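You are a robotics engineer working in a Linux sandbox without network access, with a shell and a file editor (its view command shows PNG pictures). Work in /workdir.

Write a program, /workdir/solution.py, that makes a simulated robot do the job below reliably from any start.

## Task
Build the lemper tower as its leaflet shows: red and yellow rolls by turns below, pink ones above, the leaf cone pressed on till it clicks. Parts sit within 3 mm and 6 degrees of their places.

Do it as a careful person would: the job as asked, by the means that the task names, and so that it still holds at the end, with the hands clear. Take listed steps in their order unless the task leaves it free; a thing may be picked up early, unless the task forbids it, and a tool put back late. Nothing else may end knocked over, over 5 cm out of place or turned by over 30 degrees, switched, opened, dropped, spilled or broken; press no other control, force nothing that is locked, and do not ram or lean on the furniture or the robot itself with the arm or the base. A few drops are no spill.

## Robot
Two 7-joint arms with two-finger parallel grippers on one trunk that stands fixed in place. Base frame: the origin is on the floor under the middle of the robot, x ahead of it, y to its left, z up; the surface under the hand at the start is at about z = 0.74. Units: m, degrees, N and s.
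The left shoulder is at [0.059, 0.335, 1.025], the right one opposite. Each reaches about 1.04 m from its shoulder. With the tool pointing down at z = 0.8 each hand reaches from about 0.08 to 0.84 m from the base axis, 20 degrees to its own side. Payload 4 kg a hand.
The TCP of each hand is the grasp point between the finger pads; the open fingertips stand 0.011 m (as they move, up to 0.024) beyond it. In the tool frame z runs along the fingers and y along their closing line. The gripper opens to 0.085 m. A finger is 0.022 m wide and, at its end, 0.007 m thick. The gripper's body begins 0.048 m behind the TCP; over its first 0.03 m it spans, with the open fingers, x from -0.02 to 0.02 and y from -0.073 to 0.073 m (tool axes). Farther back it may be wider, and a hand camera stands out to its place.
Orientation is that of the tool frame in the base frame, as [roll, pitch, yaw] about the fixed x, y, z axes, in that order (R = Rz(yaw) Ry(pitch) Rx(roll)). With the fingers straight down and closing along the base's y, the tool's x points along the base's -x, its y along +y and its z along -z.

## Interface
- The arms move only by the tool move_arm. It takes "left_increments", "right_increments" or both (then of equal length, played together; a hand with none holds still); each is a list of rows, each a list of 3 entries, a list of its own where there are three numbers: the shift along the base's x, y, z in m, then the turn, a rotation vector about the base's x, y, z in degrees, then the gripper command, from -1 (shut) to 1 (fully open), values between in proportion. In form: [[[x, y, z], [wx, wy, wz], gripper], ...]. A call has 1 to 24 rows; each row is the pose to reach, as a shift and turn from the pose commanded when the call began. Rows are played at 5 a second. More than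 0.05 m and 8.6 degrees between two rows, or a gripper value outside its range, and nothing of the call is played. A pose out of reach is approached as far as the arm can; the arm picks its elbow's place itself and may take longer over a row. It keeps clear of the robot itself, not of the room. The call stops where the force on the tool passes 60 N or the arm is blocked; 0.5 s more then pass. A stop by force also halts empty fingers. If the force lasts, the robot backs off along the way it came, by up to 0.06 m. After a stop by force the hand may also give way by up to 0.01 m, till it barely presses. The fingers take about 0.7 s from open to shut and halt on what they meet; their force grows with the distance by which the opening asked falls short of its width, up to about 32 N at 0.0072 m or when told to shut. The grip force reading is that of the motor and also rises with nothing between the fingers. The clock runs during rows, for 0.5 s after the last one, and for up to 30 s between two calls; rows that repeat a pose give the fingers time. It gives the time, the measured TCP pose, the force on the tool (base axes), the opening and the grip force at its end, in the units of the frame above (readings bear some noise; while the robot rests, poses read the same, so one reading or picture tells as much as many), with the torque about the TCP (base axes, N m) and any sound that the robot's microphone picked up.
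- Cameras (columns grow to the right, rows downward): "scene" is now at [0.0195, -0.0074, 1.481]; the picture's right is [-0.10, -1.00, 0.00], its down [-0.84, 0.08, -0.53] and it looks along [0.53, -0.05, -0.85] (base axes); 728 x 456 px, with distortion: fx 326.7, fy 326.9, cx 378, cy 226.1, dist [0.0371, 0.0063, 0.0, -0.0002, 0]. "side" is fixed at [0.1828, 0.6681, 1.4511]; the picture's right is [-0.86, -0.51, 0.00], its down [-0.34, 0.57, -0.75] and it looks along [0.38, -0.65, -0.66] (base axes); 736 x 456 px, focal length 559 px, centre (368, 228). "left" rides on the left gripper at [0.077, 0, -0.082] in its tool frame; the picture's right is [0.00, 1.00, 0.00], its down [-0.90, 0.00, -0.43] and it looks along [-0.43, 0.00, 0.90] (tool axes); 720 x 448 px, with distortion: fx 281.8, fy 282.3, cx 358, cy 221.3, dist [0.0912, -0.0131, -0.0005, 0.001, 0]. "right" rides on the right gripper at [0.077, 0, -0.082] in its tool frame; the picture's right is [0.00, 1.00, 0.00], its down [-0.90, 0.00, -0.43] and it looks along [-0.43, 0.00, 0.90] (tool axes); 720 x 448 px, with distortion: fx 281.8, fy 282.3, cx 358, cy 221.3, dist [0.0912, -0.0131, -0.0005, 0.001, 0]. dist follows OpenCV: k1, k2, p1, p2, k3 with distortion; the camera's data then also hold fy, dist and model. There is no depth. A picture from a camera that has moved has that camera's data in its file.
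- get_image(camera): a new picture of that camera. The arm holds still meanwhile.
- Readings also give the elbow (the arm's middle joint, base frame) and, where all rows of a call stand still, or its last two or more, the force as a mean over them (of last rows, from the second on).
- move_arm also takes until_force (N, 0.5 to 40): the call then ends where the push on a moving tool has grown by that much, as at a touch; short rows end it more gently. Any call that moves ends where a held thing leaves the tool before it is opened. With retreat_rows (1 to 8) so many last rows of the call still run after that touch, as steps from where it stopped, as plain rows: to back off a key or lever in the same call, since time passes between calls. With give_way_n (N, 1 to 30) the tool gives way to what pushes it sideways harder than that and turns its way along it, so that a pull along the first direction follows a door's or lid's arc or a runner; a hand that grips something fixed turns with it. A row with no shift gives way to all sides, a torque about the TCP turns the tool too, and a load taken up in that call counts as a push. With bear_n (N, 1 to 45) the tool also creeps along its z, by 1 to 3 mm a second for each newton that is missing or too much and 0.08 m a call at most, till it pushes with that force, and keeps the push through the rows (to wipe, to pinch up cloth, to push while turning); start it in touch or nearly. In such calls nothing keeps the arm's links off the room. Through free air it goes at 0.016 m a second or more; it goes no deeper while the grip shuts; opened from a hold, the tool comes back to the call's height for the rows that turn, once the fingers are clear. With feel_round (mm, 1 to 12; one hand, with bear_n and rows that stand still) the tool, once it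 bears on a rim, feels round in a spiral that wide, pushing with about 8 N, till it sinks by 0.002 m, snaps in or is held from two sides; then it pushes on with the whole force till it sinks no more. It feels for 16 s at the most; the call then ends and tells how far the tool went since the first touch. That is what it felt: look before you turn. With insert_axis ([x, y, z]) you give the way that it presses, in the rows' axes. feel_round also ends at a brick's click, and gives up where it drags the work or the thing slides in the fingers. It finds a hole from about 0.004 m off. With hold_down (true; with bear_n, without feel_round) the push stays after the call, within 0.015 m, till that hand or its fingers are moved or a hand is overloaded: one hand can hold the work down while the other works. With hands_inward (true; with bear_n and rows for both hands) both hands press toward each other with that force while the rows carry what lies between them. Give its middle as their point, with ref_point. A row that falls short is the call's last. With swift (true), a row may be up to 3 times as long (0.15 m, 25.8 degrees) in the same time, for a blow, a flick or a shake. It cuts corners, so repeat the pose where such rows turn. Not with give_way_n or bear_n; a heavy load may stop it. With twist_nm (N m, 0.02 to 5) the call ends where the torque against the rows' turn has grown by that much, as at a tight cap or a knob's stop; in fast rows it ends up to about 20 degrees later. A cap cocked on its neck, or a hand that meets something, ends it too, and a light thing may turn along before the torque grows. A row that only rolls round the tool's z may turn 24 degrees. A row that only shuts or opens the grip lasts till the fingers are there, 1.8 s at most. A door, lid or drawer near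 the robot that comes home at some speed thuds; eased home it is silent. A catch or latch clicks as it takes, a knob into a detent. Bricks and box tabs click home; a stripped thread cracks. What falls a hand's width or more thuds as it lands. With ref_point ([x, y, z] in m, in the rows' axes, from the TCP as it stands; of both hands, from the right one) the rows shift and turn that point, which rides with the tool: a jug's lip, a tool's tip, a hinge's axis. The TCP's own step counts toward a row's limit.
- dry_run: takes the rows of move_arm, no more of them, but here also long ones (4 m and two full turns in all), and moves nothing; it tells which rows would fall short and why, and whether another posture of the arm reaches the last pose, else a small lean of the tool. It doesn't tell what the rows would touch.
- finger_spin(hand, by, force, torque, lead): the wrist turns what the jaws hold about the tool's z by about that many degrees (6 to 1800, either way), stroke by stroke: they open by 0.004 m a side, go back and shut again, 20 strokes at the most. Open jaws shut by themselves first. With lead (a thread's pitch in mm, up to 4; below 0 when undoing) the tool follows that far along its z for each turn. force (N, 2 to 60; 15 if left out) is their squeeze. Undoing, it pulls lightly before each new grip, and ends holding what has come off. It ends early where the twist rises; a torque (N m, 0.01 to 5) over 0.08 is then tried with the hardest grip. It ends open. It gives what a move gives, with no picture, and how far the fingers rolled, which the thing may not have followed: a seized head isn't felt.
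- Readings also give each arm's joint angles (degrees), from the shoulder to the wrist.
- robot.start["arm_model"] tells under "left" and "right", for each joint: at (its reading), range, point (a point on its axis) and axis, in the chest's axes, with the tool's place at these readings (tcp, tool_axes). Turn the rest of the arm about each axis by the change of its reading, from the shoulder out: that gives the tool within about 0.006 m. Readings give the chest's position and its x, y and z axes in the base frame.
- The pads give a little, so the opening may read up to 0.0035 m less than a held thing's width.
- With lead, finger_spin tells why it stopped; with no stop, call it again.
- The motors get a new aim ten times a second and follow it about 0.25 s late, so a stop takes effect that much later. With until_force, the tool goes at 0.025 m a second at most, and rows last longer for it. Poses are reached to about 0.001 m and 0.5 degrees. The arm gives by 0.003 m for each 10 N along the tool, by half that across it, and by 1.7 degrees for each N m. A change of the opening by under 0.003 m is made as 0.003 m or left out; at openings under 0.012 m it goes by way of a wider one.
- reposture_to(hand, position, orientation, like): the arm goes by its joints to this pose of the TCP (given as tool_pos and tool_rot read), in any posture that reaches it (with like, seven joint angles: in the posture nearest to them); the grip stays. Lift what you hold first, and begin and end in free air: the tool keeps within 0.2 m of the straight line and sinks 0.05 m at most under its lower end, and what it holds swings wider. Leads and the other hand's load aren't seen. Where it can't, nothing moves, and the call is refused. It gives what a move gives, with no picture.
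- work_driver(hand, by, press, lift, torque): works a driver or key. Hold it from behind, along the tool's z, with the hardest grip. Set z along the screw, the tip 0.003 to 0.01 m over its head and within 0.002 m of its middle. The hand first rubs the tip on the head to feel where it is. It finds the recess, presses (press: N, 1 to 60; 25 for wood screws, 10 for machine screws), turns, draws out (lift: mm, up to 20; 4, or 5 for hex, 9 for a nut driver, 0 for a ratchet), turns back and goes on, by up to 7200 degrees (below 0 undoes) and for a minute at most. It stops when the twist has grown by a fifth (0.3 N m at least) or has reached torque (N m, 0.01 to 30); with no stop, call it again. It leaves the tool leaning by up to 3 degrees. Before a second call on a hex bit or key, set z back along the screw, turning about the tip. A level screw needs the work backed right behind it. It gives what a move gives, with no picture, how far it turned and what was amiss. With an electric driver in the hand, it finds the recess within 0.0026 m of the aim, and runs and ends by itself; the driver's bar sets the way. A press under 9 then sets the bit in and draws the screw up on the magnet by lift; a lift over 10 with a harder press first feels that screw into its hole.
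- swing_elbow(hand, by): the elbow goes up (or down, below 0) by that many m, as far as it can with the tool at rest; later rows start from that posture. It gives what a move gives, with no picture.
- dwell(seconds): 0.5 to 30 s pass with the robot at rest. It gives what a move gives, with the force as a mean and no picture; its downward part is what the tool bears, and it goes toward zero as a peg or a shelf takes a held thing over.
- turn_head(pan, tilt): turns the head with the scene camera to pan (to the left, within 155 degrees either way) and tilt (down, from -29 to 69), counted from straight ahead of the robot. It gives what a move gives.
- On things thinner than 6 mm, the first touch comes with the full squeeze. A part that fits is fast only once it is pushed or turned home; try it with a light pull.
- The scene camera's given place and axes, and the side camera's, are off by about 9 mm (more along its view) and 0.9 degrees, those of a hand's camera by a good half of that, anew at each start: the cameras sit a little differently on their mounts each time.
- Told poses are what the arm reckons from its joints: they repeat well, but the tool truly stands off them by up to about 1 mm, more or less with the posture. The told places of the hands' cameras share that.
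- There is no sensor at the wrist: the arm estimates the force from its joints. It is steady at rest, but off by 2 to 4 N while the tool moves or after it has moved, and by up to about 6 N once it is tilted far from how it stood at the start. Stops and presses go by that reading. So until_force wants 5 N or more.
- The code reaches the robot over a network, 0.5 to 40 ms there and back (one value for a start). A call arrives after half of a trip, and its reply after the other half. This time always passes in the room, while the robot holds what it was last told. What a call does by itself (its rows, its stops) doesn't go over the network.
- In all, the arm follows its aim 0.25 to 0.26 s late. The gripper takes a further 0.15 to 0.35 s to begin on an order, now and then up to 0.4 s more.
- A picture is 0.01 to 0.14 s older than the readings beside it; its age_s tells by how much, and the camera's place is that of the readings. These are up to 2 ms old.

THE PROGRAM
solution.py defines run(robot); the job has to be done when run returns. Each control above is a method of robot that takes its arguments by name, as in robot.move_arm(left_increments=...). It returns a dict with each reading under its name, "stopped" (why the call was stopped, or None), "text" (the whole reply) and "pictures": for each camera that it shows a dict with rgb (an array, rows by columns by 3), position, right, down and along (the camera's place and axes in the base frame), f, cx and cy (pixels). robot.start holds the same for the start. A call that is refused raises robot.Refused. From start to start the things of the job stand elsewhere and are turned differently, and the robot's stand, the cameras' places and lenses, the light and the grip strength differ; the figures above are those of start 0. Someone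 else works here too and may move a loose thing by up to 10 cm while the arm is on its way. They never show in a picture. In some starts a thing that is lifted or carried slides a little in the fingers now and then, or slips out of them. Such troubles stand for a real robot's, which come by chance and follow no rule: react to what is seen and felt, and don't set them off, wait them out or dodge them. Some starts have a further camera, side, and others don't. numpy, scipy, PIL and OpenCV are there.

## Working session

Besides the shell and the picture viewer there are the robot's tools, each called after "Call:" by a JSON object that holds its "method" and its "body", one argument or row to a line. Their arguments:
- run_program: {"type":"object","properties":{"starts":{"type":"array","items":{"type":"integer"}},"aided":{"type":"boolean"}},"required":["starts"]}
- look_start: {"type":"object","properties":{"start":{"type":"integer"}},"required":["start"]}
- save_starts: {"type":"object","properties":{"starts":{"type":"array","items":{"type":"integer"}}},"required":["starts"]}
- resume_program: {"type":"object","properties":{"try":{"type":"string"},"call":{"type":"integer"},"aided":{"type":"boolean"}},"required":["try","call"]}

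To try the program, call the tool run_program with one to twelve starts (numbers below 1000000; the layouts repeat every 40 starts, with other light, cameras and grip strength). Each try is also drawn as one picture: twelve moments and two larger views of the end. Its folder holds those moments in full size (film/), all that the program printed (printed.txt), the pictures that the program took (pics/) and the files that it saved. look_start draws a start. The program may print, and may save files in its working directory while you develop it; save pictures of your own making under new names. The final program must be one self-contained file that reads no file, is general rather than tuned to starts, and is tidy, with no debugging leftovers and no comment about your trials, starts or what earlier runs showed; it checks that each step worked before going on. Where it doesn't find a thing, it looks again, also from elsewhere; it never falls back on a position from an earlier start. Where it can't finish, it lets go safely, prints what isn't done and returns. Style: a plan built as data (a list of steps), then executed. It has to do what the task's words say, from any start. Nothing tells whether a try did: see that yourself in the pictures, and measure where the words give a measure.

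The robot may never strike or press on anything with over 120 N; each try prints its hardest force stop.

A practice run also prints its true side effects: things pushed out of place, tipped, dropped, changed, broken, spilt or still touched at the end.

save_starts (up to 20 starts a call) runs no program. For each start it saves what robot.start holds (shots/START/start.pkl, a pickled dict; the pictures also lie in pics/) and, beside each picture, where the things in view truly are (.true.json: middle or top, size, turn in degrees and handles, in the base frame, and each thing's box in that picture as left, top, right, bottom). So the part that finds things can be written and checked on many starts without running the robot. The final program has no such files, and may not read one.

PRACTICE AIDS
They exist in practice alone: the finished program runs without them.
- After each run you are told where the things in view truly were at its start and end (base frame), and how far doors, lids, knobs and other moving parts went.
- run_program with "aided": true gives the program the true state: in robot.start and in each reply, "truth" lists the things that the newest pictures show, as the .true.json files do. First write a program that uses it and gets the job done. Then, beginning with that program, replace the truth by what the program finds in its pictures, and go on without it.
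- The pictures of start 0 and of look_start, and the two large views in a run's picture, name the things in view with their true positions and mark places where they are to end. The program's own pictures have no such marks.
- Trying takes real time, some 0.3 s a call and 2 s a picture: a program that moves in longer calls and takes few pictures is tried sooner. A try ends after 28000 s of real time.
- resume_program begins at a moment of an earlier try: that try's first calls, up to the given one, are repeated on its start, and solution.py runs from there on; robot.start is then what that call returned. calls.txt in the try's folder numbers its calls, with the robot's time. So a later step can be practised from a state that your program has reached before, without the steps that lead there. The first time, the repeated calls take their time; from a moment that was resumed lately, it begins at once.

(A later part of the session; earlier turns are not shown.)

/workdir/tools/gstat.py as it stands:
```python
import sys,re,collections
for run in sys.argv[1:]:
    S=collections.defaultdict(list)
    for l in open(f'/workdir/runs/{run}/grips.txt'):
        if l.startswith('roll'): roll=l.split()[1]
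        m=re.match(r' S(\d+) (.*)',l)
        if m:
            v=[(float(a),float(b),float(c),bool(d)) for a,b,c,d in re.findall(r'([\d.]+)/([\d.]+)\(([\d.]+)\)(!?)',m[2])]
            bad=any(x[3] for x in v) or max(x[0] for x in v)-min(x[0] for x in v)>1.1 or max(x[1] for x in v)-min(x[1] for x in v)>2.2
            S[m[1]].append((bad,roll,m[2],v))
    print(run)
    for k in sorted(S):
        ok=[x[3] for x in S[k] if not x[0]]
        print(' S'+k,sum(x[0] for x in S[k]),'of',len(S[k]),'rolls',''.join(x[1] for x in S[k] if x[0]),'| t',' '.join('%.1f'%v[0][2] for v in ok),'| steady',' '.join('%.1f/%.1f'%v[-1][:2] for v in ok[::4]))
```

```bash
cd /workdir && cat src/70_place.py && cat src/60_plan.py
```

```text
# ------------------------------------------------------------------- seeing and getting about

SURVEY = ((0.42, 0.02, 15), (0.39, 0.30, 22), (0.50, 0.50, 90), (0.62, 0.33, 180), (0.55, 0.30, 270))
SURVEY_Z = 1.05
PARKING = (0.36, 0.68, 1.10)


def level(place):
    """The pose set flat on the board."""
    return pose((*place[:2, 3], BOARD_Z)) @ turn(Z, heading(place[:3, 0]))


class Workplace:
    """The arms, the working one first, and what their cameras have shown of the table and the parts."""

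    def __init__(self, robot):
        self.arms = [Arm(robot, "left"), Arm(robot, "right")]
        shapes = (Base(), Tier(), Roll(RED), Roll(YELLOW), Roll(PINK), Cone(), Spacer())
        self.shapes = {shape.name: shape for shape in shapes}
        self.things, self.lost, self.terrain = [], [], None

    def named(self, name):
        return [thing for thing in self.things if thing.shape.name == name]

    def without(self, *things):
        return [thing for thing in self.things if thing not in things]

    def riders(self, tray):
        """The things that sit on the tray, and those that sit on them."""
        return [rider for thing in self.things if thing.on is tray for rider in (thing, *self.riders(thing))]

    def missing(self, shape):
        return shape.count - len(self.named(shape.name))

    def forget(self, thing):
        gone = [thing, *self.riders(thing)]
        self.things, self.lost = self.without(*gone), self.lost + gone

    def use(self, arm):
        """Makes this the working arm, with the other one out of its way."""
        if arm is not self.arms[0]:
            self.park(self.arms[0])
            self.arms.reverse()

    def park(self, arm):
        parking = arm.upright(PARKING, 150)
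        if distance(arm.aim, parking) > 0.02:
            self.travel(arm, parking)

    def travel(self, arm, target):
        """Takes the empty hand to the pose."""
        obstacles = Obstacles(self.terrain, self.things)
        hand = hand_body(*sorted((arm.grip, round(arm.opening, 3))))
        route = obstacles.approach(arm, target, hand)
        if route and route.hub is not None:
            if arm.aim[2, 3] < 1.02 or arm.aim[0, 3] > 0.56:
                ways = (obstacles.route(arm, arm.joints, arm.aim, hub, hand)
                        for hub in sorted(arm.hubs(), key=lambda hub: swing(hub, arm.aim)))
                arm.go(next((way.waypoints for way in ways if way), [raised(backed(arm.aim, 0.04), 1.02)]))
            arm.reposture(route.hub)
            route = obstacles.route(arm, arm.joints, arm.aim, target, hand)
        if route is None:
            raise Trouble(f"the {arm.side} hand has no way to {np.round(target[:3, 3], 2)}")
        arm.go(route.waypoints)

    def viewpoints(self, arm, point, away):
        """Poses round the point from which the hand's camera can look at it, in the order of their yaws."""
        obstacles, poses = Obstacles(self.terrain, self.things), []
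        bearing = heading(point - arm.kinematics.shoulder)
        for k, yaw in enumerate(range(30, 331, 30)):
            for pitch in np.roll((0, 15, -12), k):
                tool = gaze_at(point, bearing + yaw * arm.outward, pitch, away)
                if arm.kinematics.ease(tool) < 4 and obstacles.gap(tool, hand_body(OPEN, OPEN)) > 0.025:
                    poses.append(tool)
                    break
        return poses

    def tour(self, arm, poses):
        """The views from those of the poses that the hand can get to."""
        self.use(arm)
        arm.grip, views = OPEN, []
        rolls = [abs(arm.kinematics.best_posture(tool)[6] - arm.joints[6]) for tool in poses]
        for target in poses[::-1] if rolls[-1:] < rolls[:1] else poses:
            try:
                self.travel(arm, target)
                views.append(arm.look())
            except Trouble as trouble:
                print(f"A view is left out: {trouble}.")
        return views

    def examine(self, point, away, count, arms=None):
        """Views of the point from so many sides, by the first arm that can take them."""
        choices = [(arm, self.viewpoints(arm, point, away)) for arm in arms or self.arms]
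        arm, poses = max(choices, key=lambda choice: min(len(choice[1]), 6))
        picks = np.unique((np.linspace(0, 1, 2 * count + 1)[1::2] * len(poses)).astype(int))
        return self.tour(arm, [poses[k] for k in picks] if poses else [])

    def calibrate(self, arm, views):
        """Learns from the base's fences how the hand's camera sits on its mount; returns the views taken."""
        shape = self.shapes["base"]
        views = sorted(views, key=lambda v: abs(v.on_level(v.centre, BOARD_Z)[0, 1]))
        for _ in range(len(views)):
            for base in search(shape, [views.pop(0)], [], 1, EVEN_FLOOR):
                base.pose = level(base.pose)
                self.things = [base]
                close = self.examine(base.pose[:3, 3] + shape.floor * Z, 0.29, 5, [arm])
                if len(close) < 3:
                    continue
                base.pose, _ = fit([base], close, (0.02, 0.02, 0.001, 0.3, 0.3, 5),
                                   reaches=(14, 11, 8, 6, 4, 3, 2, 2, 1.5, 1.5), camera=arm.camera)
                if min(fit([base], [v], (0.001,) * 3 + (0.2,) * 3, reaches=(2,))[1] for v in close) > 0.55:
                    arm.calibrated = True
                    return close
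                arm.camera.mount = np.eye(4)
                views.insert(0, close[-1])
        raise Trouble(f"the {arm.side} hand's camera has not found the base")

    def survey(self):
        """Looks the whole table over with both hands."""
        views = []
        self.park(self.arms[1])
        for arm in list(self.arms):
            own = self.tour(arm, [arm.upright((x, y, SURVEY_Z), yaw) for x, y, yaw in SURVEY])
            views += own
            if not arm.calibrated:
                self.terrain = Terrain(views)
                views += self.calibrate(arm, own)
        self.terrain = Terrain(views)
        self.review(views, self.shapes.values())
        self.terrain.measure(views, self.things)

    def floor(self):
        """The height at which a part may lie in each cell of the grid."""
        floor = np.where(self.terrain.area, self.terrain.support, np.nan)
        for tray in self.named("base") + self.named("upper tier"):
            floor[footprints([tray], 0)] = tray.pose[2, 3] + tray.shape.floor + 0.002
        return floor

    def review(self, views, shapes=()):
        """Forgets the loose things that the views show to be gone, and seeks them and these shapes."""
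        shapes = set(shapes)
        for thing in [t for t in self.things if views and t.on is None and not self.riders(t)]:
            others = self.without(thing)
            shown, worth = best_views(thing.shape, thing.pose, views, others, 3)
            if worth > 0.6 and agreement(thing.shape, thing.pose, shown, others)[0] < 0.42:
                self.forget(thing)
                shapes.add(thing.shape)
        for shape in self.shapes.values():
            if shape in shapes and self.missing(shape) and views:
                self.things += [Thing(shape, self.terrain.rested(shape, thing.pose))
                                for thing in search(shape, views, self.things, self.missing(shape), self.floor())]
        self.lost = [thing for thing in self.lost if self.missing(thing.shape)]

    def seek(self, shape, guesses):
        """Looks for a missing part: round the place where it was, at the guessed poses, and then everywhere."""
        missing = self.missing(shape)
        for lost in [thing for thing in self.lost if thing.shape is shape][:1]:
            self.lost.remove(lost)
            views = self.examine(np.r_[lost.middle[:2], 0.79], 0.32, 3)
            self.review(views, [shape, *(thing.shape for thing in self.lost)])
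            if guesses and self.missing(shape) >= missing:
                place, merit = max((refine(shape, guess, views, self.things) for guess in guesses), key=lambda f: f[1])
                self.things += [Thing(shape, place)] * (merit > shape.sure)
        if self.missing(shape) >= missing > 0:
            self.survey()
        if self.missing(shape) >= missing > 0:
            raise Trouble(f"the {shape.name} is not to be seen")

    def carry_along(self, tray, place):
        """Gives a tray a new pose, and with it all that sits on it."""
        change = place @ inverse(tray.pose)
        for thing in (tray, *self.riders(tray)):
            thing.pose = change @ thing.pose

    def follow_tray(self, tray, views, least=0.45):
        """Brings the tower's pose up to date from one of its trays; false if that is not seen where it was."""
        base = tray.on or tray
        self.carry_along(base, level(base.pose))
        rolls = [thing for thing in self.things if thing.on is tray and thing.shape.soft]
        place, share = fit([tray, *rolls], views, (0.004, 0.004, 0.001, 0.3, 0.3, 3), others=self.things)
        if share > 0.45:
            self.carry_along(tray, tray.pose @ turn(Z, heading((inverse(tray.pose) @ place)[:3, 0])))
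            self.carry_along(base, place @ inverse(tray.pose) @ base.pose)
        return share > least

    def relocate(self, tray, views):
        """Like follow_tray, for a tower that has been pushed aside; it is first sought by its colours."""
        base, rolls = tray.on or tray, [thing for thing in self.riders(tray) if thing.shape.soft]
        nudges, best = square_grid(0.018, 0.003), (0, np.eye(4))
        for shift, yaw in product(square_grid(0.108, 0.036), (0, -6, 6, -12, 12)):
            change = shifted(turned(base.pose, Z, yaw), shift) @ inverse(base.pose)
            moved = [Thing(thing.shape, change @ thing.pose) for thing in (tray, *rolls)]
            scores = sum(agreement(thing.shape, thing.pose, views[:2], [], nudges) for thing in moved)
            best = max(best, (scores.max(), shifted(change, nudges[np.argmax(scores)])), key=lambda b: b[0])
        before = base.pose
        self.carry_along(base, best[1] @ before)
        if self.follow_tray(tray, views):
            return True
        self.carry_along(base, before)
        return False


# ---------------------------------------------------------------------------- planning moves

Body = namedtuple("Body", "boxes points")
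Hold = namedtuple("Hold", "cost place tool")
Move = namedtuple("Move", "cost arm grip pick put final")
Route = namedtuple("Route", "strain joints waypoints hub", defaults=[None])
LEAST_GAP, TRAVEL_GAP, SAG, STANDOFF, ROBOT_FRONT = 0.002, 0.016, 0.015, 0.06, 0.17
MOST_STRAIN, STAGING_COST, MOST_OBLIQUE = 11, 7, 47


@lru_cache(None)
def hand_body(closed, opened):
    """The room that the hand takes while it goes from one opening to the other."""
    a, b = gripper_boxes(closed), gripper_boxes(opened)
    boxes = np.stack([np.minimum(a[:, 0], b[:, 0]), np.maximum(a[:, 1], b[:, 1])], 1)
    return Body(boxes, np.concatenate([box_points(*box, 0.008 if k < 4 else 0.02) for k, box in enumerate(boxes)]))


@lru_cache(None)
def load_body(shape):
    return Body(np.array([(shape.corners.min(0), shape.corners.max(0))]), shape.solid[::3])


def backed(tool, by):
    return tool @ pose(-by * Z)


def raised(place, z):
    return shifted(place, max(0, z - place[2, 3]) * Z)


def taut(heights):
    """The places along a row of heights on which a string rests that is pulled tight over them."""
    rests = [0]
    while rests[-1] < len(heights) - 1:
        ahead = heights[rests[-1] + 1:] - heights[rests[-1]]
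        rests.append(rests[-1] + 1 + int(np.argmax(ahead / np.arange(1, len(ahead) + 1))))
    return rests


class Obstacles:
    """The terrain and the things that a hand and its load have to keep clear of."""

    def __init__(self, terrain, things):
        self.ground = terrain.heights if terrain else EVEN_FLOOR
        self.points = np.concatenate([np.zeros((0, 3))] + [apply(t.pose, t.shape.solid) for t in things])

    @cached_property
    def skyline(self):
        """The height that a passing hand keeps above each cell; it would also clear a roll that is not known."""
        heights = np.maximum(self.ground, BOARD_Z + 0.036)
        np.maximum.at(heights, cells_at(self.points), self.points[:, 2])
        return ndimage.maximum_filter(heights, 1 + 2 * round(TRAVEL_GAP / CELL)) + TRAVEL_GAP

    def gap(self, place, body):
        """The body's distance from the nearest obstacle, up to 0.03."""
        points = apply(place, body.points)
        gap = min(0.03, (points[:, 2] - self.ground[cells_at(points)]).min(), points[:, 0].min() - ROBOT_FRONT)
        if gap > 0:
            near = self.points[self.points[:, 2] > points[:, 2].min() - gap]
            near = apply(inverse(place), near)
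            near = near[((near > body.boxes[:, 0].min(0) - gap) & (near < body.boxes[:, 1].max(0) + gap)).all(1)]
            outside = np.maximum(np.maximum(body.boxes[:, :1] - near, near - body.boxes[:, 1:]), 0)
            gap = np.sqrt((outside ** 2).sum(-1).min(initial=gap ** 2))
        return gap

    def clear(self, start, end, hand, margin=LEAST_GAP / 2):
        return all(self.gap(tool, hand) >= margin for tool in subdivide(start, [end], 0.015, 10))

    def route(self, arm, joints, start, end, hand, load=np.zeros((0, 3)), most_strain=MOST_STRAIN):
        """A low way up, across and down that is clear and suits the arm, or None; load are points in the hand."""
        for poses in crossings(start, end):
            points = np.array([apply(tool, np.r_[hand.points, load]) for tool in poses])
            points[:, len(hand.points):, 2] -= SAG
            lifts = (self.skyline[cells_at(points)] - points[..., 2]).max(1)
            heights = np.maximum(lifts, 0) + [tool[2, 3] for tool in poses]
            rests = taut(heights)
            stops = sorted({*rests, *range(0, len(poses), 8)})
            waypoints = [raised(poses[k], np.interp(k, rests, heights[rests])) for k in stops] + [end]
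            if points[..., 0].min() > min(ROBOT_FRONT, points[0, :, 0].min() - 0.005):
                strain, last = arm.kinematics.follow(joints, waypoints)
                if (strain < max(most_strain, arm.kinematics.strain(joints) + 1) and self.clear(*waypoints[-2:], hand)
                        and self.clear(start, waypoints[0], hand, min(LEAST_GAP / 2, self.gap(start, hand) - 0.0005))):
                    return Route(strain, last, waypoints)
        return None

    def approach(self, arm, target, hand):
        """The empty hand's way to the pose: from where it is or, if that strains the arm, from a hub."""
        kinematics = arm.kinematics
        direct = self.route(arm, arm.joints, arm.aim, target, hand)
        if direct and kinematics.strain(direct.joints) < kinematics.ease(target) + 2.5:
            return direct
        for hub in sorted(arm.hubs(), key=lambda hub: swing(hub, target))[:3]:
            route = self.route(arm, kinematics.best_posture(hub), hub, target, hand)
            if route and (not direct or kinematics.strain(route.joints) < kinematics.strain(direct.joints) - 1):
                return route._replace(hub=hub)
        return direct


class Planner:
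    """Finds how to bring one thing to a goal: in one move, or by way of free spots on the table."""

    def __init__(self, arms, terrain, thing, others):
        self.arms, self.terrain, self.thing, self.others = arms, terrain, thing, others
        self.shape, self.obstacles = thing.shape, Obstacles(terrain, others)

    def holds(self, place, most_oblique=90):
        """For each arm and grip, the best way to hold the thing as it lies at this place."""
        best = {}
        for twin, (k, grip) in product(self.shape.twins, enumerate(self.shape.grips)):
            tool = place @ twin @ grip.tool
            if tool[2, 2] > -0.4 or abs(tool[2, 1]) > 0.45 or obliqueness(tool) > most_oblique:
                continue
            hand = hand_body(grip.width, grip.opening)
            gap = self.obstacles.gap(tool, hand)
            if gap < LEAST_GAP:
                continue
            cost = grip.cost + (0.005 / gap) ** 2 + 6 * (1 + tool[2, 2]) + 8 * tool[2, 1] ** 2
            cost += 2 * ramp(obliqueness(tool), 35, 85)
            for rank, arm in enumerate(self.arms):
                strain = arm.kinematics.ease(tool)
                if (strain < MOST_STRAIN - 3 and cost + strain + rank < best.get((arm, k), (np.inf,))[0]
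                        and self.obstacles.gap(backed(tool, STANDOFF), hand) >= LEAST_GAP):
                    best[arm, k] = Hold(cost + strain + rank, place @ twin, tool)
        return best

    def spots(self, near):
        """A few free, level spots, well away from the table's edge."""
        terrain = self.terrain
        room = ndimage.distance_transform_edt(~(terrain.taken | footprints(self.others, 0))) * CELL
        level = ~grown(terrain.board, 0.05) | ~grown(~terrain.board, 0.05)
        usable = level & (room > self.shape.size + 0.01) & ~grown(~terrain.table, 0.048)
        worth = np.minimum(room, 0.10) - 0.12 * np.linalg.norm(GRID[..., :2] - near[:2], axis=-1)
        worth -= 0.3 * np.maximum(0, np.abs(GRID[..., :2] - (0.45, 0)) - (0.1, 0.45)).sum(-1)
        for _ in range(4):
            if usable.any():
                cell = np.unravel_index(np.argmax(np.where(usable, worth, -np.inf)), worth.shape)
                usable &= np.linalg.norm(GRID - GRID[cell], axis=-1) > 0.13
                yield GRID[cell] + terrain.support[cell] * Z

    def stages(self, near):
        """The poses in which the thing may be put down for a while."""
        for spot, rest in product(self.spots(near), self.shape.rests[:self.shape.steady]):
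            upright = rest[2, 2] > 0.99 and self.shape.round
            for yaw in [0] if upright else np.arange(0, self.shape.period, 30):
                yield lying(self.shape, turn(Z, yaw) @ rest, spot)

    def moves(self, goal, patient, earlier):
        """The first moves of the ways to the goal, or to any free spot, the best ones first.

        Unless patient, only the easy moves that lead straight to the goal. To put the thing down as
        in one of the earlier poses, which have not led to the goal, costs extra.
        """
        here, there = self.holds(self.thing.pose), {} if goal is None else self.holds(goal, MOST_OBLIQUE)
        direct = [Move(here[key].cost + there[key].cost, key[0], self.shape.grips[key[1]], here[key], there[key], True)
                  for key in here if key in there]
        if not patient or not here or not (there or goal is None):
            return sorted((move for move in direct if move.cost < 10), key=lambda move: move.cost)
        near = self.thing.middle if goal is None else (self.thing.middle + goal[:3, 3]) / 2
        places = list(self.stages(near))
        stages = [self.holds(place) for place in places]
        fees = [STAGING_COST + 4 * sum(abs(tilt(place) - tilt(other)) < 10 for other in earlier) for place in places]
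        to_go, values = {key: hold.cost for key, hold in there.items()}, np.zeros(len(stages))
        for _ in range(3 if there else 0):
            values = [fee + min((hold.cost + to_go.get(key, np.inf) for key, hold in stage.items()), default=np.inf)
                      for stage, fee in zip(stages, fees)]
            for stage, value in zip(stages, values):
                for key, hold in stage.items():
                    to_go[key] = min(to_go.get(key, np.inf), hold.cost + value)
        staged = [Move(here[key].cost + hold.cost + value, key[0], self.shape.grips[key[1]], here[key], hold, False)
                  for stage, value in zip(stages, values) if value < np.inf
                  for key, hold in stage.items() if key in here]
        return sorted(staged + [move for move in direct if move.cost >= 10], key=lambda move: move.cost)[:60]

    def carry(self, arm, joints, start, end, grip, inside, rise, most_strain=MOST_STRAIN):
        """The way for the held thing from one tool pose to rise above another, or None."""
        hand, entry = hand_body(grip.width, grip.width), shifted(end, rise * Z)
        load = apply(inside, load_body(self.shape).points)
        route = self.obstacles.route(arm, joints, start, entry, hand, load, most_strain)
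        if route and self.obstacles.clear(entry, end, hand):
            if arm.kinematics.follow(route.joints, [end, backed(end, STANDOFF)])[0] < most_strain:
                return route
        return None

    def works(self, move, rise):
        """Whether the hand gets in, across and out again."""
        arm, grip, pick, put = move.arm, move.grip, move.pick.tool, move.put.tool
        hand = hand_body(grip.opening, grip.opening)
        if not all(self.obstacles.clear(tool, backed(tool, STANDOFF), hand, LEAST_GAP) for tool in (pick, put)):
            return False
        route = self.obstacles.approach(arm, backed(pick, STANDOFF), hand)
        if route is None:
            return False
        strain, joints = arm.kinematics.follow(route.joints, [pick])
        return strain < MOST_STRAIN and bool(self.carry(arm, joints, pick, put, grip, inverse(grip.tool), rise))
```

```bash
cd /workdir && cat tools/grips.py && python3 tools/grips.py $(ls runs | grep -E '^03[234]_' ) 2>&1 | cut -c1-260 | head -90
```

```text
import pickle,sys,numpy as np
for run in sys.argv[1:]:
    r=pickle.load(open(f'/workdir/runs/{run}/rec.pkl','rb'))[1]
    print(run); cur=None; out=[]
    for i,(n,kw,rep) in enumerate(r):
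        if n!='move_arm': continue
        s='left' if 'left_increments' in kw else 'right'
        g=(kw[s+'_increments'][-1][2]+1)/2*85
        key=(s,round(g,1))
        if key!=cur:
            if out: print('  ',' '.join(out[:14]))
            out=[]; cur=key
            if 28<g<36 or (49.5<g<53 and abs(g-52)>.1 and abs(g-50)>.1): out=['[%d]%s %.1f:'%(i+1,s[0],g)]
        if out: out.append('%.1f/%.1f%s'%(rep[s+'_opening']*1000,rep[s+'_grip_force'],'!' if 'left the tool' in (rep['stopped'] or '') else ''))
032_start14
   [61]r 35.2: 34.9/1.8 34.9/1.5 34.9/1.9 34.9/2.3 34.9/2.0 34.9/1.5 34.9/1.6 34.9/1.2 34.9/1.6 34.9/1.7
   [82]r 35.2: 36.0/0.9! 36.0/1.3 35.6/0.6 36.0/0.5 36.0/1.0
   [89]r 34.2: 44.3/0.0! 34.9/1.7 34.9/1.5 34.9/1.2 34.9/1.1 34.9/1.7 34.9/0.5 34.9/1.0 34.9/1.5 34.9/0.5 34.9/1.5 34.9/1.1 34.9/0.7
   [118]l 35.2: 34.9/1.8 34.9/1.7 34.9/1.6 34.9/1.8 34.9/1.2 34.9/1.3 34.9/1.1 34.9/1.7 34.9/1.0 34.9/1.5 34.9/0.9
   [141]l 35.2: 35.6/1.0 35.6/1.3 35.6/1.1 35.6/0.7 35.6/1.1 35.6/1.1 35.6/1.6 35.6/1.1 35.6/0.9 35.6/1.2
   [162]l 35.2: 34.9/1.9 34.9/1.2 34.9/1.8 34.9/1.9 34.9/1.9 34.9/1.7 34.9/1.7 34.9/1.7 34.9/1.5 34.9/1.9
   [184]l 35.2: 34.6/1.7 34.9/1.7 34.9/1.7 34.9/1.8 34.9/2.0 34.6/1.9 34.6/2.0 34.6/2.2 34.6/1.5 34.6/1.5 34.6/1.2
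   [261]l 35.2: 34.6/2.2 34.9/1.6 34.9/2.1 34.9/1.9 34.9/1.7 34.6/1.5 34.6/1.6 34.6/1.4 34.6/1.7 34.6/1.9
   [282]l 35.2: 34.9/1.8 34.9/1.6 34.9/1.5 34.9/1.9 34.9/1.9 34.6/1.4 34.6/1.4 34.6/1.8 34.6/1.3 34.6/1.4
   [304]l 35.2: 34.9/1.7 34.9/1.6 34.9/2.1 34.9/1.8 34.9/2.1 34.9/1.9 34.9/1.7 34.9/1.4 34.9/1.8 34.9/1.6 34.9/1.5
032_start25
   [52]r 35.2: 35.6/0.9 35.6/1.3 35.6/1.6 35.6/1.3 35.6/0.9 35.6/1.1 35.6/1.0 35.6/1.0 35.6/0.8 35.6/1.2
   [75]l 35.2: 35.6/0.9 35.6/1.5 35.6/0.8 35.6/1.2 35.6/1.2 35.6/0.6 35.6/1.2 35.6/1.1 35.6/0.8 35.6/1.3 35.6/1.1! 35.6/1.0 35.6/1.3
   [102]l 35.2: 34.5/2.1 34.5/1.6 34.5/1.6 34.5/1.7 34.5/1.8 34.5/1.7 34.5/1.1 34.5/1.5 34.5/1.2 34.5/1.4 34.5/1.5
   [124]l 35.2: 35.2/0.0! 35.6/0.9 35.6/0.9 35.6/0.9 35.6/0.7
   [131]l 34.2: 32.4/1.5 32.8/1.3 32.8/1.1 32.8/1.3 32.8/1.8 32.4/2.1 32.4/1.3 32.4/1.7 32.4/1.2 32.4/0.9
   [152]l 35.2: 34.5/1.7 34.5/1.6 34.5/1.6 34.5/1.7 34.5/1.9 34.5/1.7 34.5/1.5 34.5/0.9 34.5/1.7 34.5/1.2 34.5/1.5
   [174]l 35.2: 35.6/1.6 35.6/1.0 35.6/1.4 36.0/1.2 35.6/1.1 35.6/1.7 35.6/0.4 35.6/0.7 35.6/1.4 35.6/0.9 35.6/0.9
   [245]l 35.2: 35.6/1.1 35.6/1.3 35.6/0.8 35.6/1.1 35.6/1.5 35.6/0.7 35.6/0.7 35.6/1.1 35.6/0.6 35.6/0.8
   [266]l 35.2: 34.5/1.6 34.5/1.3 34.5/1.8 34.5/1.8 34.5/1.7 34.5/1.3 34.5/1.4 34.5/1.3 34.5/1.6 34.5/1.5
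   [287]l 35.2: 34.8/1.4 34.8/1.5 34.8/1.9 34.8/1.4 34.8/1.4 34.8/1.2 34.8/1.3 34.8/1.5 34.8/1.4 34.8/1.3 34.8/1.9
032_start28
   [51]r 35.2: 35.7/0.8 35.7/1.5 35.7/1.0 35.7/1.0 35.7/1.6 35.7/0.9 35.7/1.1 35.7/1.6 35.7/1.0 35.7/1.5
   [87]l 35.2: 35.7/1.0 35.7/0.9 35.7/1.4 35.7/1.1 35.7/1.5 35.7/0.9 35.7/1.8 35.7/1.6 35.7/1.0 35.7/1.0 35.7/1.0
   [110]l 35.2: 33.9/2.2 33.9/2.4 33.9/2.6 33.9/2.6 33.9/2.3 33.9/2.4 33.9/2.9 33.9/2.4 33.9/2.5 33.9/2.1 33.9/2.3
   [132]l 35.2: 34.5/1.8 34.5/2.0 34.5/1.9 34.5/2.5 34.5/2.5 34.5/2.1 34.5/2.3 34.5/2.4 34.5/1.7 34.5/2.1
   [153]l 35.2: 35.7/0.9 35.7/1.1 35.7/1.1 35.7/1.3 35.7/1.0 35.7/1.4 35.7/1.3 35.7/0.6 35.7/1.5 35.7/1.4 35.7/1.4
   [176]l 35.2: 35.1/1.5! 35.1/0.4 35.1/1.2 35.1/1.3 35.1/0.4
   [183]l 34.2: 34.5/0.8 34.5/0.9 34.5/1.5 34.5/1.8 34.5/1.2 34.5/1.2 34.5/1.2 34.5/1.6 34.5/0.8 34.5/1.4 34.5/1.4
   [251]l 35.2: 35.7/1.2 35.7/1.5 35.7/0.7 35.7/1.2 35.7/1.2 35.7/1.0 35.7/1.2
   [276]l 35.2: 35.7/2.2 35.7/1.2 35.7/0.9 35.7/1.7 35.7/1.4 35.7/1.2 35.7/1.5 35.7/1.2 35.7/1.0 35.7/1.1
   [297]l 35.2: 39.3/0.1! 35.7/1.1 35.7/1.3 35.7/1.2 35.7/1.2 35.7/1.1 35.7/0.5 35.7/1.1 35.7/1.3 35.7/1.2 35.7/1.2 35.7/0.4 35.7/0.8
   [325]l 35.2: 38.1/0.1! 35.1/1.5 35.1/1.9 35.1/1.2 35.1/1.0 35.1/0.9 35.1/1.2 35.1/1.0 35.1/1.1 35.1/1.6 35.1/1.3 35.1/1.6 35.1/1.4
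   [366]l 35.2: 35.7/0.9 35.7/1.7 35.7/1.0 35.7/1.0 35.7/0.8 35.7/1.7 35.7/0.9 35.7/1.2 35.7/0.8 35.7/1.1 35.7/1.0
032_start31
   [51]r 35.2: 35.6/1.6 35.6/1.5 35.6/1.4 35.6/1.8 35.6/1.5 35.6/1.6 35.6/0.7 35.6/1.6 35.6/1.0 35.6/1.0
   [72]r 35.2: 35.6/1.4 35.6/2.0 35.6/2.2 35.6/2.1 35.6/1.5 35.3/1.5 35.3/1.8 35.3/1.5 35.3/1.7 35.6/2.0
   [95]l 35.2: 36.0/0.9 36.0/1.4 36.0/1.6 36.0/1.7 36.0/1.5 36.0/1.5 36.0/1.5 36.0/1.2 36.0/1.1 36.0/1.4 36.0/1.0
   [117]l 35.2: 35.6/1.5 35.6/1.1 35.6/1.9 35.6/2.0 35.6/1.3 35.3/1.6 35.3/1.8 35.3/2.1 35.3/1.8 35.3/1.5
   [139]l 35.2: 35.6/1.5 36.0/1.4 36.0/1.7 35.6/1.4 36.0/1.5 35.6/1.5 35.6/1.2 35.6/1.1 35.6/1.5 35.6/1.4 35.6/1.4
   [163]l 35.2: 35.3/1.8 35.3/1.8 35.3/1.9 35.3/2.2 35.3/1.9 35.3/1.9 35.3/2.0 35.3/1.8 35.3/1.7 35.3/2.1 35.3/1.7
   [264]l 35.2: 36.0/1.4 36.0/1.3 36.0/1.2 36.0/1.0 36.0/1.2 35.6/1.8 35.6/1.0 35.6/0.8 35.6/1.5 35.6/1.6
   [285]l 35.2: 35.6/2.2 35.6/1.6 35.6/2.0 35.6/2.2 35.3/1.8 35.3/2.0 35.3/1.7 35.3/1.6 35.3/1.3 35.3/1.5 35.3/1.5
   [310]r 35.2: 35.6/1.8 35.6/1.6 35.6/1.1 35.6/1.7 35.6/1.6 35.6/1.8 35.6/1.7 35.6/1.4 35.6/1.2 35.6/0.9 35.6/1.9
032_start34
   [53]l 35.2: 36.0/1.6 36.0/1.9 36.0/1.8 36.0/1.7 36.0/1.7 35.5/1.2 35.5/1.1 35.5/0.8 35.5/0.3 35.5/1.6
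   [74]l 35.2: 40.0/1.7! 36.4/2.7 36.0/1.0 36.0/1.5 36.0/1.9 36.0/2.1 35.5/1.0 35.5/1.4
   [99]l 35.2: 36.0/1.5 36.0/1.7 36.0/1.8 36.0/1.5 36.0/1.6 35.5/1.2 35.5/1.4 35.5/0.8 35.5/1.3 35.5/1.0 35.5/1.8
   [122]l 35.2: 37.2/4.1! 45.1/0.9! 35.5/1.9 35.5/1.8 35.5/1.6 35.5/1.3 35.5/1.6 35.5/1.5 35.5/0.9 35.5/0.9 35.5/1.3 35.5/0.7 35.5/0.5
   [146]l 35.2: 35.5/1.8! 35.5/1.8 35.5/1.4 35.5/1.3 35.5/1.1 35.5/1.4 35.5/1.3 35.5/1.3 35.5/1.6 35.5/1.0
   [167]l 35.2: 36.0/1.3 36.0/0.9 36.0/1.2 36.0/1.3 36.0/1.6 36.0/1.4 36.0/1.5 36.0/1.1 36.0/1.3 36.0/0.9 36.0/0.7
   [190]l 35.2: 35.2/0.1! 35.2/0.8 35.2/0.8 35.2/0.8 35.2/0.5
   [197]l 34.2: 34.8/0.9 34.8/1.4 34.8/1.1 34.8/1.2 34.8/1.0 34.8/1.1 34.8/0.9 34.8/0.8 34.8/1.3 34.8/0.6 34.8/1.5
   [269]l 35.2: 36.0/1.4 36.0/0.7 36.0/1.5 36.0/1.4 36.0/1.1 35.5/0.7 35.5/1.7 35.5/1.4 35.5/1.2 36.0/1.5
   [290]l 35.2: 35.2/0.2! 35.5/1.0 35.2/1.3 35.2/0.8 35.5/2.0 35.5/0.6 35.5/0.4 35.2/0.4 35.5/1.1 35.2/0.8 35.5/0.6 35.2/1.0 35.2/0.1
   [316]l 35.2: 36.0/2.1 36.0/1.0 36.0/1.1 36.0/1.7 36.0/1.5 35.5/1.3 35.5/1.5 35.5/1.6 35.5/1.1 35.5/1.6
032_start37
   [52]r 35.2: 35.6/1.1 35.6/1.1 35.6/1.2 35.6/1.7 35.6/1.3 35.6/1.2 35.6/0.7 35.6/0.6 35.6/1.4 35.6/1.4
   [75]l 35.2: 35.6/1.3 35.6/2.0 35.6/1.5 35.6/1.6 35.6/1.4 35.6/0.8 35.6/1.8 35.6/1.3 35.6/1.0 35.6/1.5 35.6/1.2
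   [98]l 35.2: 34.0/3.0 34.0/2.8 34.0/2.8 34.0/2.7 34.0/3.1 34.0/2.6 34.0/2.6 34.0/2.8 34.0/2.6 34.0/2.4 34.0/3.3
   [120]l 35.2: 34.0/2.5 34.0/2.5 34.4/3.1 34.4/2.4 34.0/2.6 34.0/2.9 34.0/2.5 34.0/2.0 34.0/2.5 34.0/2.3
   [141]l 35.2: 35.6/1.9 35.6/1.2 35.6/1.7 35.6/2.0 35.6/1.7 35.6/1.6! 35.6/1.3 35.6/1.2 35.6/1.1 35.6/2.1 35.6/1.2 35.6/2.1 35.6/1.4
   [167]l 35.2: 35.6/1.7 35.6/1.1 35.6/1.9 35.6/1.1 35.6/0.8 35.6/1.2 35.6/0.7 35.6/1.0 35.6/1.5 35.6/1.2 35.6/1.6
   [237]l 35.2: 35.6/1.1 35.6/1.4 35.6/1.9 35.6/1.7 35.6/2.1 35.6/1.2 35.6/1.1 35.6/1.3 35.6/1.3 35.6/1.4
   [259]l 35.2: 35.6/1.2! 35.6/1.6 35.6/1.4 35.6/0.8 35.6/1.1 35.6/1.6 35.6/1.4 35.6/1.4 35.6/1.5 35.6/1.3 35.6/1.4
   [282]l 35.2: 35.6/1.1 35.6/1.8 35.6/1.6 35.6/1.9 35.6/1.6 35.6/1.6 35.6/1.2 35.6/1.0 35.6/1.4 35.6/1.7
032_start38
   [52]r 35.2: 35.6/1.2 35.6/1.4 35.6/1.9 35.6/1.4 35.6/1.2 35.6/1.1 35.6/1.7 35.6/1.7 35.6/0.9 35.6/1.4 35.6/1.2! 35.6/1.2 35.6/0.8
   [81]l 35.2: 35.6/1.6 35.6/1.3 35.6/1.9 35.6/1.5 35.6/1.4 35.6/0.9 35.6/1.0 35.6/0.8 35.6/1.5 35.6/1.0 35.6/1.6
   [105]l 35.2: 34.7/1.3 34.7/2.0 34.7/1.9 34.7/1.7 34.7/1.6 34.7/2.2 34.7/1.5 34.7/1.5 34.7/1.3 34.7/1.1 34.7/2.0
   [127]l 35.2: 34.7/2.2 34.4/2.2 34.4/2.1 34.7/1.8 34.4/2.6 34.4/2.1 34.4/2.1 34.4/2.1 34.4/2.2 34.4/1.5
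   [160]l 35.2: 35.6/1.4 35.6/1.4 35.6/1.5 35.6/1.6 35.6/1.3 35.6/1.4 35.6/1.1 35.6/0.9 35.6/1.4 35.6/1.4
   [190]l 35.2: 35.6/1.3 35.6/0.9 35.6/0.5 35.6/1.4 35.6/1.6 35.6/1.7 35.6/0.5 35.6/0.7 35.6/1.2 35.6/1.6 35.6/1.5
   [284]l 35.2: 34.4/2.1 34.4/1.9 34.4/1.9 34.4/2.4 34.4/1.9 34.4/2.0 34.4/2.4 34.4/2.3 34.4/2.3 34.4/2.2
   [305]l 35.2: 35.6/1.5 35.6/1.3 35.6/1.6 35.6/1.9 35.6/1.0 35.6/1.5 35.6/1.1 35.6/1.0 35.6/1.4 35.6/1.2
   [326]l 35.2: 34.0/2.8 34.0/2.4 34.0/2.8 34.0/2.7 34.0/2.8 34.0/2.2 34.0/2.4 34.0/2.6 34.0/2.3 34.0/3.3 34.0/2.5
032_start6
   [53]l 35.2: 35.6/1.3 35.6/1.2 35.6/0.7 35.6/1.2 35.6/1.2 35.6/1.3 35.6/1.1 35.6/1.0 35.6/1.0 36.0/1.6! 35.6/1.1 35.6/1.0 35.6/1.0
   [78]l 35.2: 35.2/1.1 35.2/1.6 35.2/1.4 35.2/1.1 35.2/1.3 35.2/1.7 35.2/1.3 35.2/0.9 35.2/1.4 35.2/1.1 35.2/1.1
   [101]l 35.2: 35.6/1.0 35.6/1.5 35.6/1.4 35.6/1.9 35.6/1.6 35.6/0.7 35.6/0.9 35.6/0.9 35.6/0.6 35.6/1.1 35.6/1.0
   [123]l 35.2: 34.1/1.8 34.5/2.1 34.5/2.0 34.5/1.8 34.5/2.2 34.5/1.9 34.1/2.0 34.5/1.8 34.5/2.0 34.5/1.5
   [144]l 35.2: 35.6/1.4 35.6/1.0 35.6/1.2 35.6/1.7 35.6/1.1 35.6/0.8 35.6/0.9 35.6/0.7 35.6/1.0 35.6/0.8
   [166]l 35.2: 45.2/0.3! 34.8/1.8 34.8/2.3 34.8/1.6 34.8/1.6 34.8/1.9 34.8/1.5 34.8/1.4 34.8/1.0 34.8/1.4 34.8/1.5 34.8/1.7
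   [236]l 35.2: 35.6/0.8 36.0/1.1 35.6/1.5 36.0/1.4 35.6/0.8 35.6/0.6 35.6/0.3 35.6/0.7 35.6/1.0 35.6/0.2 35.6/0.6 35.6/1.2 35.6/0.8
   [260]l 35.2: 34.8/1.5 34.8/2.1 34.8/1.8 34.8/1.2 34.8/1.7 34.8/1.4 34.8/2.0 34.8/1.7 34.8/1.9 34.8/1.5
   [281]l 35.2: 34.8/1.6 34.8/1.5 34.8/1.3 34.8/1.4 34.8/2.2 34.5/0.2! 34.5/0.1 34.5/0.1 34.5/0.1 34.5/0.0 34.5/0.2 34.5/0.1 34.5/0.1
   [319]l 35.2: 35.6/1.3 35.6/1.5 35.6/1.2 35.6/1.0 35.6/0.8 35.6/0.7 35.6/0.8 35.6/1.3 35.6/1.5 35.6/1.3 35.6/0.6
033_start41
   [54]r 35.2: 36.1/1.6 36.1/1.6 36.1/1.2 35.7/2.0 35.7/1.1 35.7/1.6 35.7/1.4 35.7/1.8 35.7/1.4 35.7/1.4
```

```bash
cd /workdir && cat tools/debug_tail.py && python3 tools/gstat.py $(ls runs | grep -E '^036_') | cut -c1-250
```

```text
import pickle as _pk, time as _time, traceback as _tb, builtins as _bi, re as _re
_LOG, _REC, _ST = [], [], {'n': 0, 'pic': 0, 't': 0}
def _log(*a):
    _LOG.append('[%d p%d] ' % (_ST['n'], _ST['pic']) + ' '.join(str(x) for x in a))
def print(*a):
    _log('!!', *a); _bi.print('[%d]' % _ST['n'], *[str(x)[:170] for x in a])
def _p(p): return '(%.4f %.4f %.4f t%.1f h%.1f)' % (*p[:3, 3], tilt(p), heading(p[:3, 0]))
def _d(a, b): return 'd%s r%s' % (((b[:3, 3] - a[:3, 3]) * 1000).round(1), rotvec(a, b).round(1))
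_TRUE = {}
def _truth(things):
    things = things['things'] if isinstance(things, dict) else things
    for t in things:
        c = np.array(t['centre']); old = _TRUE.setdefault(t['name'], [])
        if 'roll' not in t['name'] and old: old[:] = old[-1:]
        if not any(np.abs(c - o[0]).max() < 0.0015 and (abs(wrap(t['yaw'] - o[1])) < 1.5 or t['name'] in ('leaf cone', 'bamboo spacer')) and abs(t['tilt'] - o[2]) < 3 for o in old):
            old.append((c, t['yaw'], t['tilt'])); _log('TRUE', t['name'], t['centre'], 'yaw', t['yaw'], 'tilt', t['tilt'])
class _Rob:
    def __init__(self, r): self._r, self.start, self.Refused = r, r.start, r.Refused
    def __getattr__(self, name):
        def call(**kw):
            rep = getattr(self._r, name)(**kw); _ST['n'] += 1
            lite = dict(rep); lite['pictures'] = {k: {a: b for a, b in v.items() if a != 'rgb'} for k, v in rep.get('pictures', {}).items()}
            _REC.append((name, kw, lite))
            if name == 'get_image': _ST['pic'] += 1
            if rep.get('truth'): _truth(rep['truth'])
            if name == 'reposture_to': _log('reposture', kw['hand'])
            opts = {k: v for k, v in kw.items() if 'increments' not in k}
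            if name == 'move_arm':
                side = 'left' if 'left_increments' in kw else 'right'; _ST['t'] = rep['t']
                extra = [l for l in rep['text'].split('\n') if not _re.match(r'(t:|left|right|chest|head)', l)]
                if opts or rep['stopped'] or extra:
                    _log(' move', opts, rep[side + '_tool_pos'], 'F', rep[side + '_force'], 'op', rep[side + '_opening'], rep[side + '_grip_force'], (rep['stopped'] or '')[:70], ' '.join(e for e in extra if not e.startswith('stopped'))[:250])
            return rep
        return call
def _wrap(cls, name, show):
    f = getattr(cls, name) if cls else globals()[name]
    def g(*a, **k):
        pre = show(a, k, None, True); r = f(*a, **k); s = show(a, k, (r, pre), False)
        if s: _log(name, s)
        return r
    setattr(cls, name, g) if cls else globals().__setitem__(name, g)
_DEPTH = [0]
_search0, _fit0 = search, fit
def search(shape, views, others, wanted, floor):
    _DEPTH[0] += 1; r = _search0(shape, views, others, wanted, floor); _DEPTH[0] -= 1
    _log('search', shape.name, len(views), 'views ->', [_p(t.pose) for t in r]); return r
_FITS, _MOUNTS = [], {}
_look0 = Arm.look
def _look(self):
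    v = _look0(self); v.index = _ST['pic'] - 1; _MOUNTS[self.side] = self.camera; _VIEWS.append((self.side, v.tool, v.opening)); return v
_VIEWS = []
Arm.look = _look
def _th(t): return (t.shape.name, getattr(t.shape, 'half', None), t.pose.copy())
def fit(things, views, give, frame=np.eye(4), others=(), *a, **k):
    r = _fit0(things, views, give, frame, others, *a, **k)
    if not _DEPTH[0]:
        _FITS.append(dict(things=[_th(t) for t in things], views=[v.index for v in views], give=give, frame=frame, others=[_th(t) for t in others if t not in things], reaches=k.get('reaches'), result=r))
        _log('  fit#%d' % (len(_FITS) - 1), things[0].shape.name, len(things), 'v%d' % len(views), _d(things[0].pose, r[0]), 'share %.2f' % r[1], 'mount %s' % (k['camera'].mount[:3, 3] * 1000).round(1) if k.get('camera') else '')
    return r
_wrap(None, 'identify', lambda a, k, r, pre: None if pre else '%s %s %.2f' % (a[0].name, _p(r[0][0]), r[0][1]))
_inh0 = in_hand
def in_hand(shape, inside, view):
    s = shape.pressed(inside[1, :3], view.opening)
    fit([Thing(s, view.tool @ inside)], [view], (0.005, 0.001, 0.004, 0.7, 8, 1.5), view.tool, reaches=(10, 7, 5, 3, 2, 1.5))
    _DEPTH[0] += 1; r = _inh0(shape, inside, view); _DEPTH[0] -= 1
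    if r is None: _log('in_hand NONE')
    elif distance(r, inside) > 0.003 or swing(r, inside) > 4:
        p = fit([Thing(s, view.tool @ r)], [view], (0.005, 0.001, 0.004, 0.7, 8, 1.5), view.tool, reaches=(2, 1.5))
        _log('in_hand SLID', shape.name, _d(inside, r), 'share %.2f' % p[1])
    return r
_rec0 = recognise
def recognise(shape, guess, views, others, give=LOOSE):
    if _DEPTH[0]: return _rec0(shape, guess, views, others, give)
    first = refine(shape, guess, views, others, give); _DEPTH[0] += 1
    r = _rec0(shape, guess, views, others, give); _DEPTH[0] -= 1
    _log('recognise', shape.name, _p(r[0]), 'merit %.2f' % r[1], 'FLIPPED' if swing(r[0], first[0]) > 45 and shape.soft else '', 'band %.2f' % band_match(shape, r[0], views, others) if shape.soft else ''); return r
_wrap(Workplace, 'forget', lambda a, k, r, pre: None if pre else a[1].shape.name + _p(a[1].pose))
_wrap(Arm, 'set_grip', lambda a, k, r, pre: None if pre else 'op %.4f squeeze %.1f' % (a[0].opening, a[0].squeeze))
_wrap(Builder, 'inspect', lambda a, k, r, pre: None if pre else 'done')
_wrap(Builder, 'check', lambda a, k, r, pre: None if pre or not a[2] else 'OK %s %s misfit %.2f' % (a[1].shape.name, _d(a[0].goal(a[2]), a[1].pose)[:-1].split(' r')[0], misfit(a[1].shape, a[1].pose, a[0].goal(a[2]))))
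def _mv(m):
    f = lambda t: '(%.3f %.3f %.3f lean %.0f cam %.0f)' % (*t[:3, 3], 180 - tilt(t), heading(t[:3, 0]))
    return '%s cost %.1f w%.0f %s->%s %s' % (m.arm.side, m.cost, m.grip.width * 1000, f(m.pick.tool), f(m.put.tool), '' if m.final else 'STAGE tilt %.0f' % tilt(m.put.place))
_wrap(Builder, 'choose', lambda a, k, r, pre: None if pre else ('== ' + r[0][0].shape.name + ' ' + _mv(r[0][1]) if r[0] else 'none'))
def _score(r):
    T = r.get_image(camera='scene')['truth']; T = T['things'] if isinstance(T, dict) else T
    b = [t for t in T if 'base' in t['name'] or 'stand' in t['name']][0]; c = np.array(b['centre'][:2]); out = []
    for t in T:
        d = np.array(t['centre'][:2]) - c; rr = np.linalg.norm(d)
        if t is b or rr > .13: continue
        if 'roll' in t['name']:
            k = round(wrap(heading(d) - b['yaw'] - 30) / 60); a = np.radians(b['yaw'] + 30 + 60 * k); u = np.array([np.cos(a), np.sin(a)])
            out.append('%s%d(%+.0f %+.0f z%.0f y%+.0f t%.0f)' % (t['name'][0], k % 6, 1000 * (d @ u - (.0496 if 'pink' in t['name'] else .0744)), 1000 * (d @ (-u[1], u[0])), 1000 * t['centre'][2], wrap(t['yaw'] - 90 - np.degrees(a), 180), t['tilt']))
        else: out.append('%s(%.0f z%.0f y%+.0f t%.0f)' % (t['name'][-4:], 1000 * rr, 1000 * t['centre'][2], wrap(t['yaw'] - b['yaw'], 60), t['tilt']))
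    _log('SCORE', *out)
_run0 = run
def run(robot):
    t0 = _time.time()
    try:
        _r = _Rob(robot); _run0(_r)
        if robot.start.get('truth'): _score(_r)
    except BaseException:
        _log(_tb.format_exc()); _bi.print(_tb.format_exc()[-600:])
    finally:
        open('log.txt', 'w').write('\n'.join(_LOG) + '\n')
        _pk.dump(({k: v for k, v in robot.start.items() if k != 'pictures'}, _REC, _VIEWS, _FITS, {s: c.mount for s, c in _MOUNTS.items()}), open('rec.pkl', 'wb'))
        _bi.print('pics %d real %.0fs' % (_ST['pic'], _time.time() - t0))
036_start41
 S0 4 of 18 rolls 0245 | t 1.5 1.5 1.3 1.5 1.5 1.7 1.5 1.7 1.5 1.5 1.9 1.7 1.5 1.5 | steady 35.7/1.4 35.7/1.1 35.7/0.8 36.1/1.0
 S1 11 of 18 rolls 01123455668 | t 1.2 1.1 1.1 1.1 1.1 1.1 1.1 | steady 36.1/1.4 36.1/1.2
 S2 9 of 18 rolls 122344678 | t 1.3 1.3 1.5 1.5 1.5 1.5 1.5 1.5 1.5 | steady 35.7/1.8 35.7/0.8 36.1/1.2
 S3 1 of 18 rolls 4 | t 2.3 1.9 1.8 1.9 2.1 1.7 1.9 1.6 2.1 2.1 1.9 2.1 2.1 2.0 1.9 1.9 1.7 | steady 36.1/1.9 36.1/1.3 35.7/1.3 35.7/1.3 35.7/1.4
 S4 5 of 18 rolls 01448 | t 1.5 1.7 1.5 1.5 1.6 1.5 1.6 1.7 1.5 1.7 1.5 1.5 1.5 | steady 35.7/1.8 36.1/1.5 33.8/1.9 36.1/0.9
 S5 1 of 18 rolls 8 | t 1.6 1.5 1.7 1.7 1.7 1.7 1.5 1.5 1.5 1.6 1.5 1.5 1.6 1.6 1.5 1.6 1.5 | steady 36.9/0.8 36.9/1.1 36.9/0.7 36.5/0.0 36.5/1.5
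036_start49
 S0 2 of 18 rolls 37 | t 1.5 1.5 1.7 1.5 2.2 2.5 1.8 1.5 1.5 1.9 1.5 1.5 1.6 1.5 1.5 1.5 | steady 35.9/0.5 34.9/1.2 35.7/0.0 35.7/1.1
 S1 5 of 18 rolls 03568 | t 1.1 1.1 1.1 1.1 1.1 1.1 1.1 1.1 1.1 1.2 1.1 1.1 1.2 | steady 35.3/1.2 35.7/0.9 35.7/1.0 35.9/1.2
 S2 2 of 18 rolls 45 | t 1.5 1.6 1.3 1.6 1.5 1.7 1.7 1.5 1.6 1.5 1.5 1.6 1.5 1.6 1.5 1.5 | steady 35.7/1.8 35.9/1.3 35.7/0.5 35.9/0.9
 S3 2 of 18 rolls 03 | t 1.9 1.9 1.8 1.8 1.7 1.6 1.9 1.8 1.7 1.9 1.9 1.9 2.1 2.1 1.9 1.9 | steady 35.9/0.9 35.3/1.2 35.7/1.4 34.9/1.8
 S4 7 of 18 rolls 0123568 | t 1.6 1.5 1.7 1.5 1.5 1.5 1.5 1.5 1.9 1.5 1.7 | steady 35.7/0.6 35.7/0.1 35.3/1.4
 S5 5 of 18 rolls 22467 | t 1.5 1.5 1.5 1.5 1.6 1.5 1.6 1.5 1.8 1.5 1.8 1.3 1.5 | steady 36.7/0.1 36.7/0.2 36.7/0.1 36.3/0.1
```

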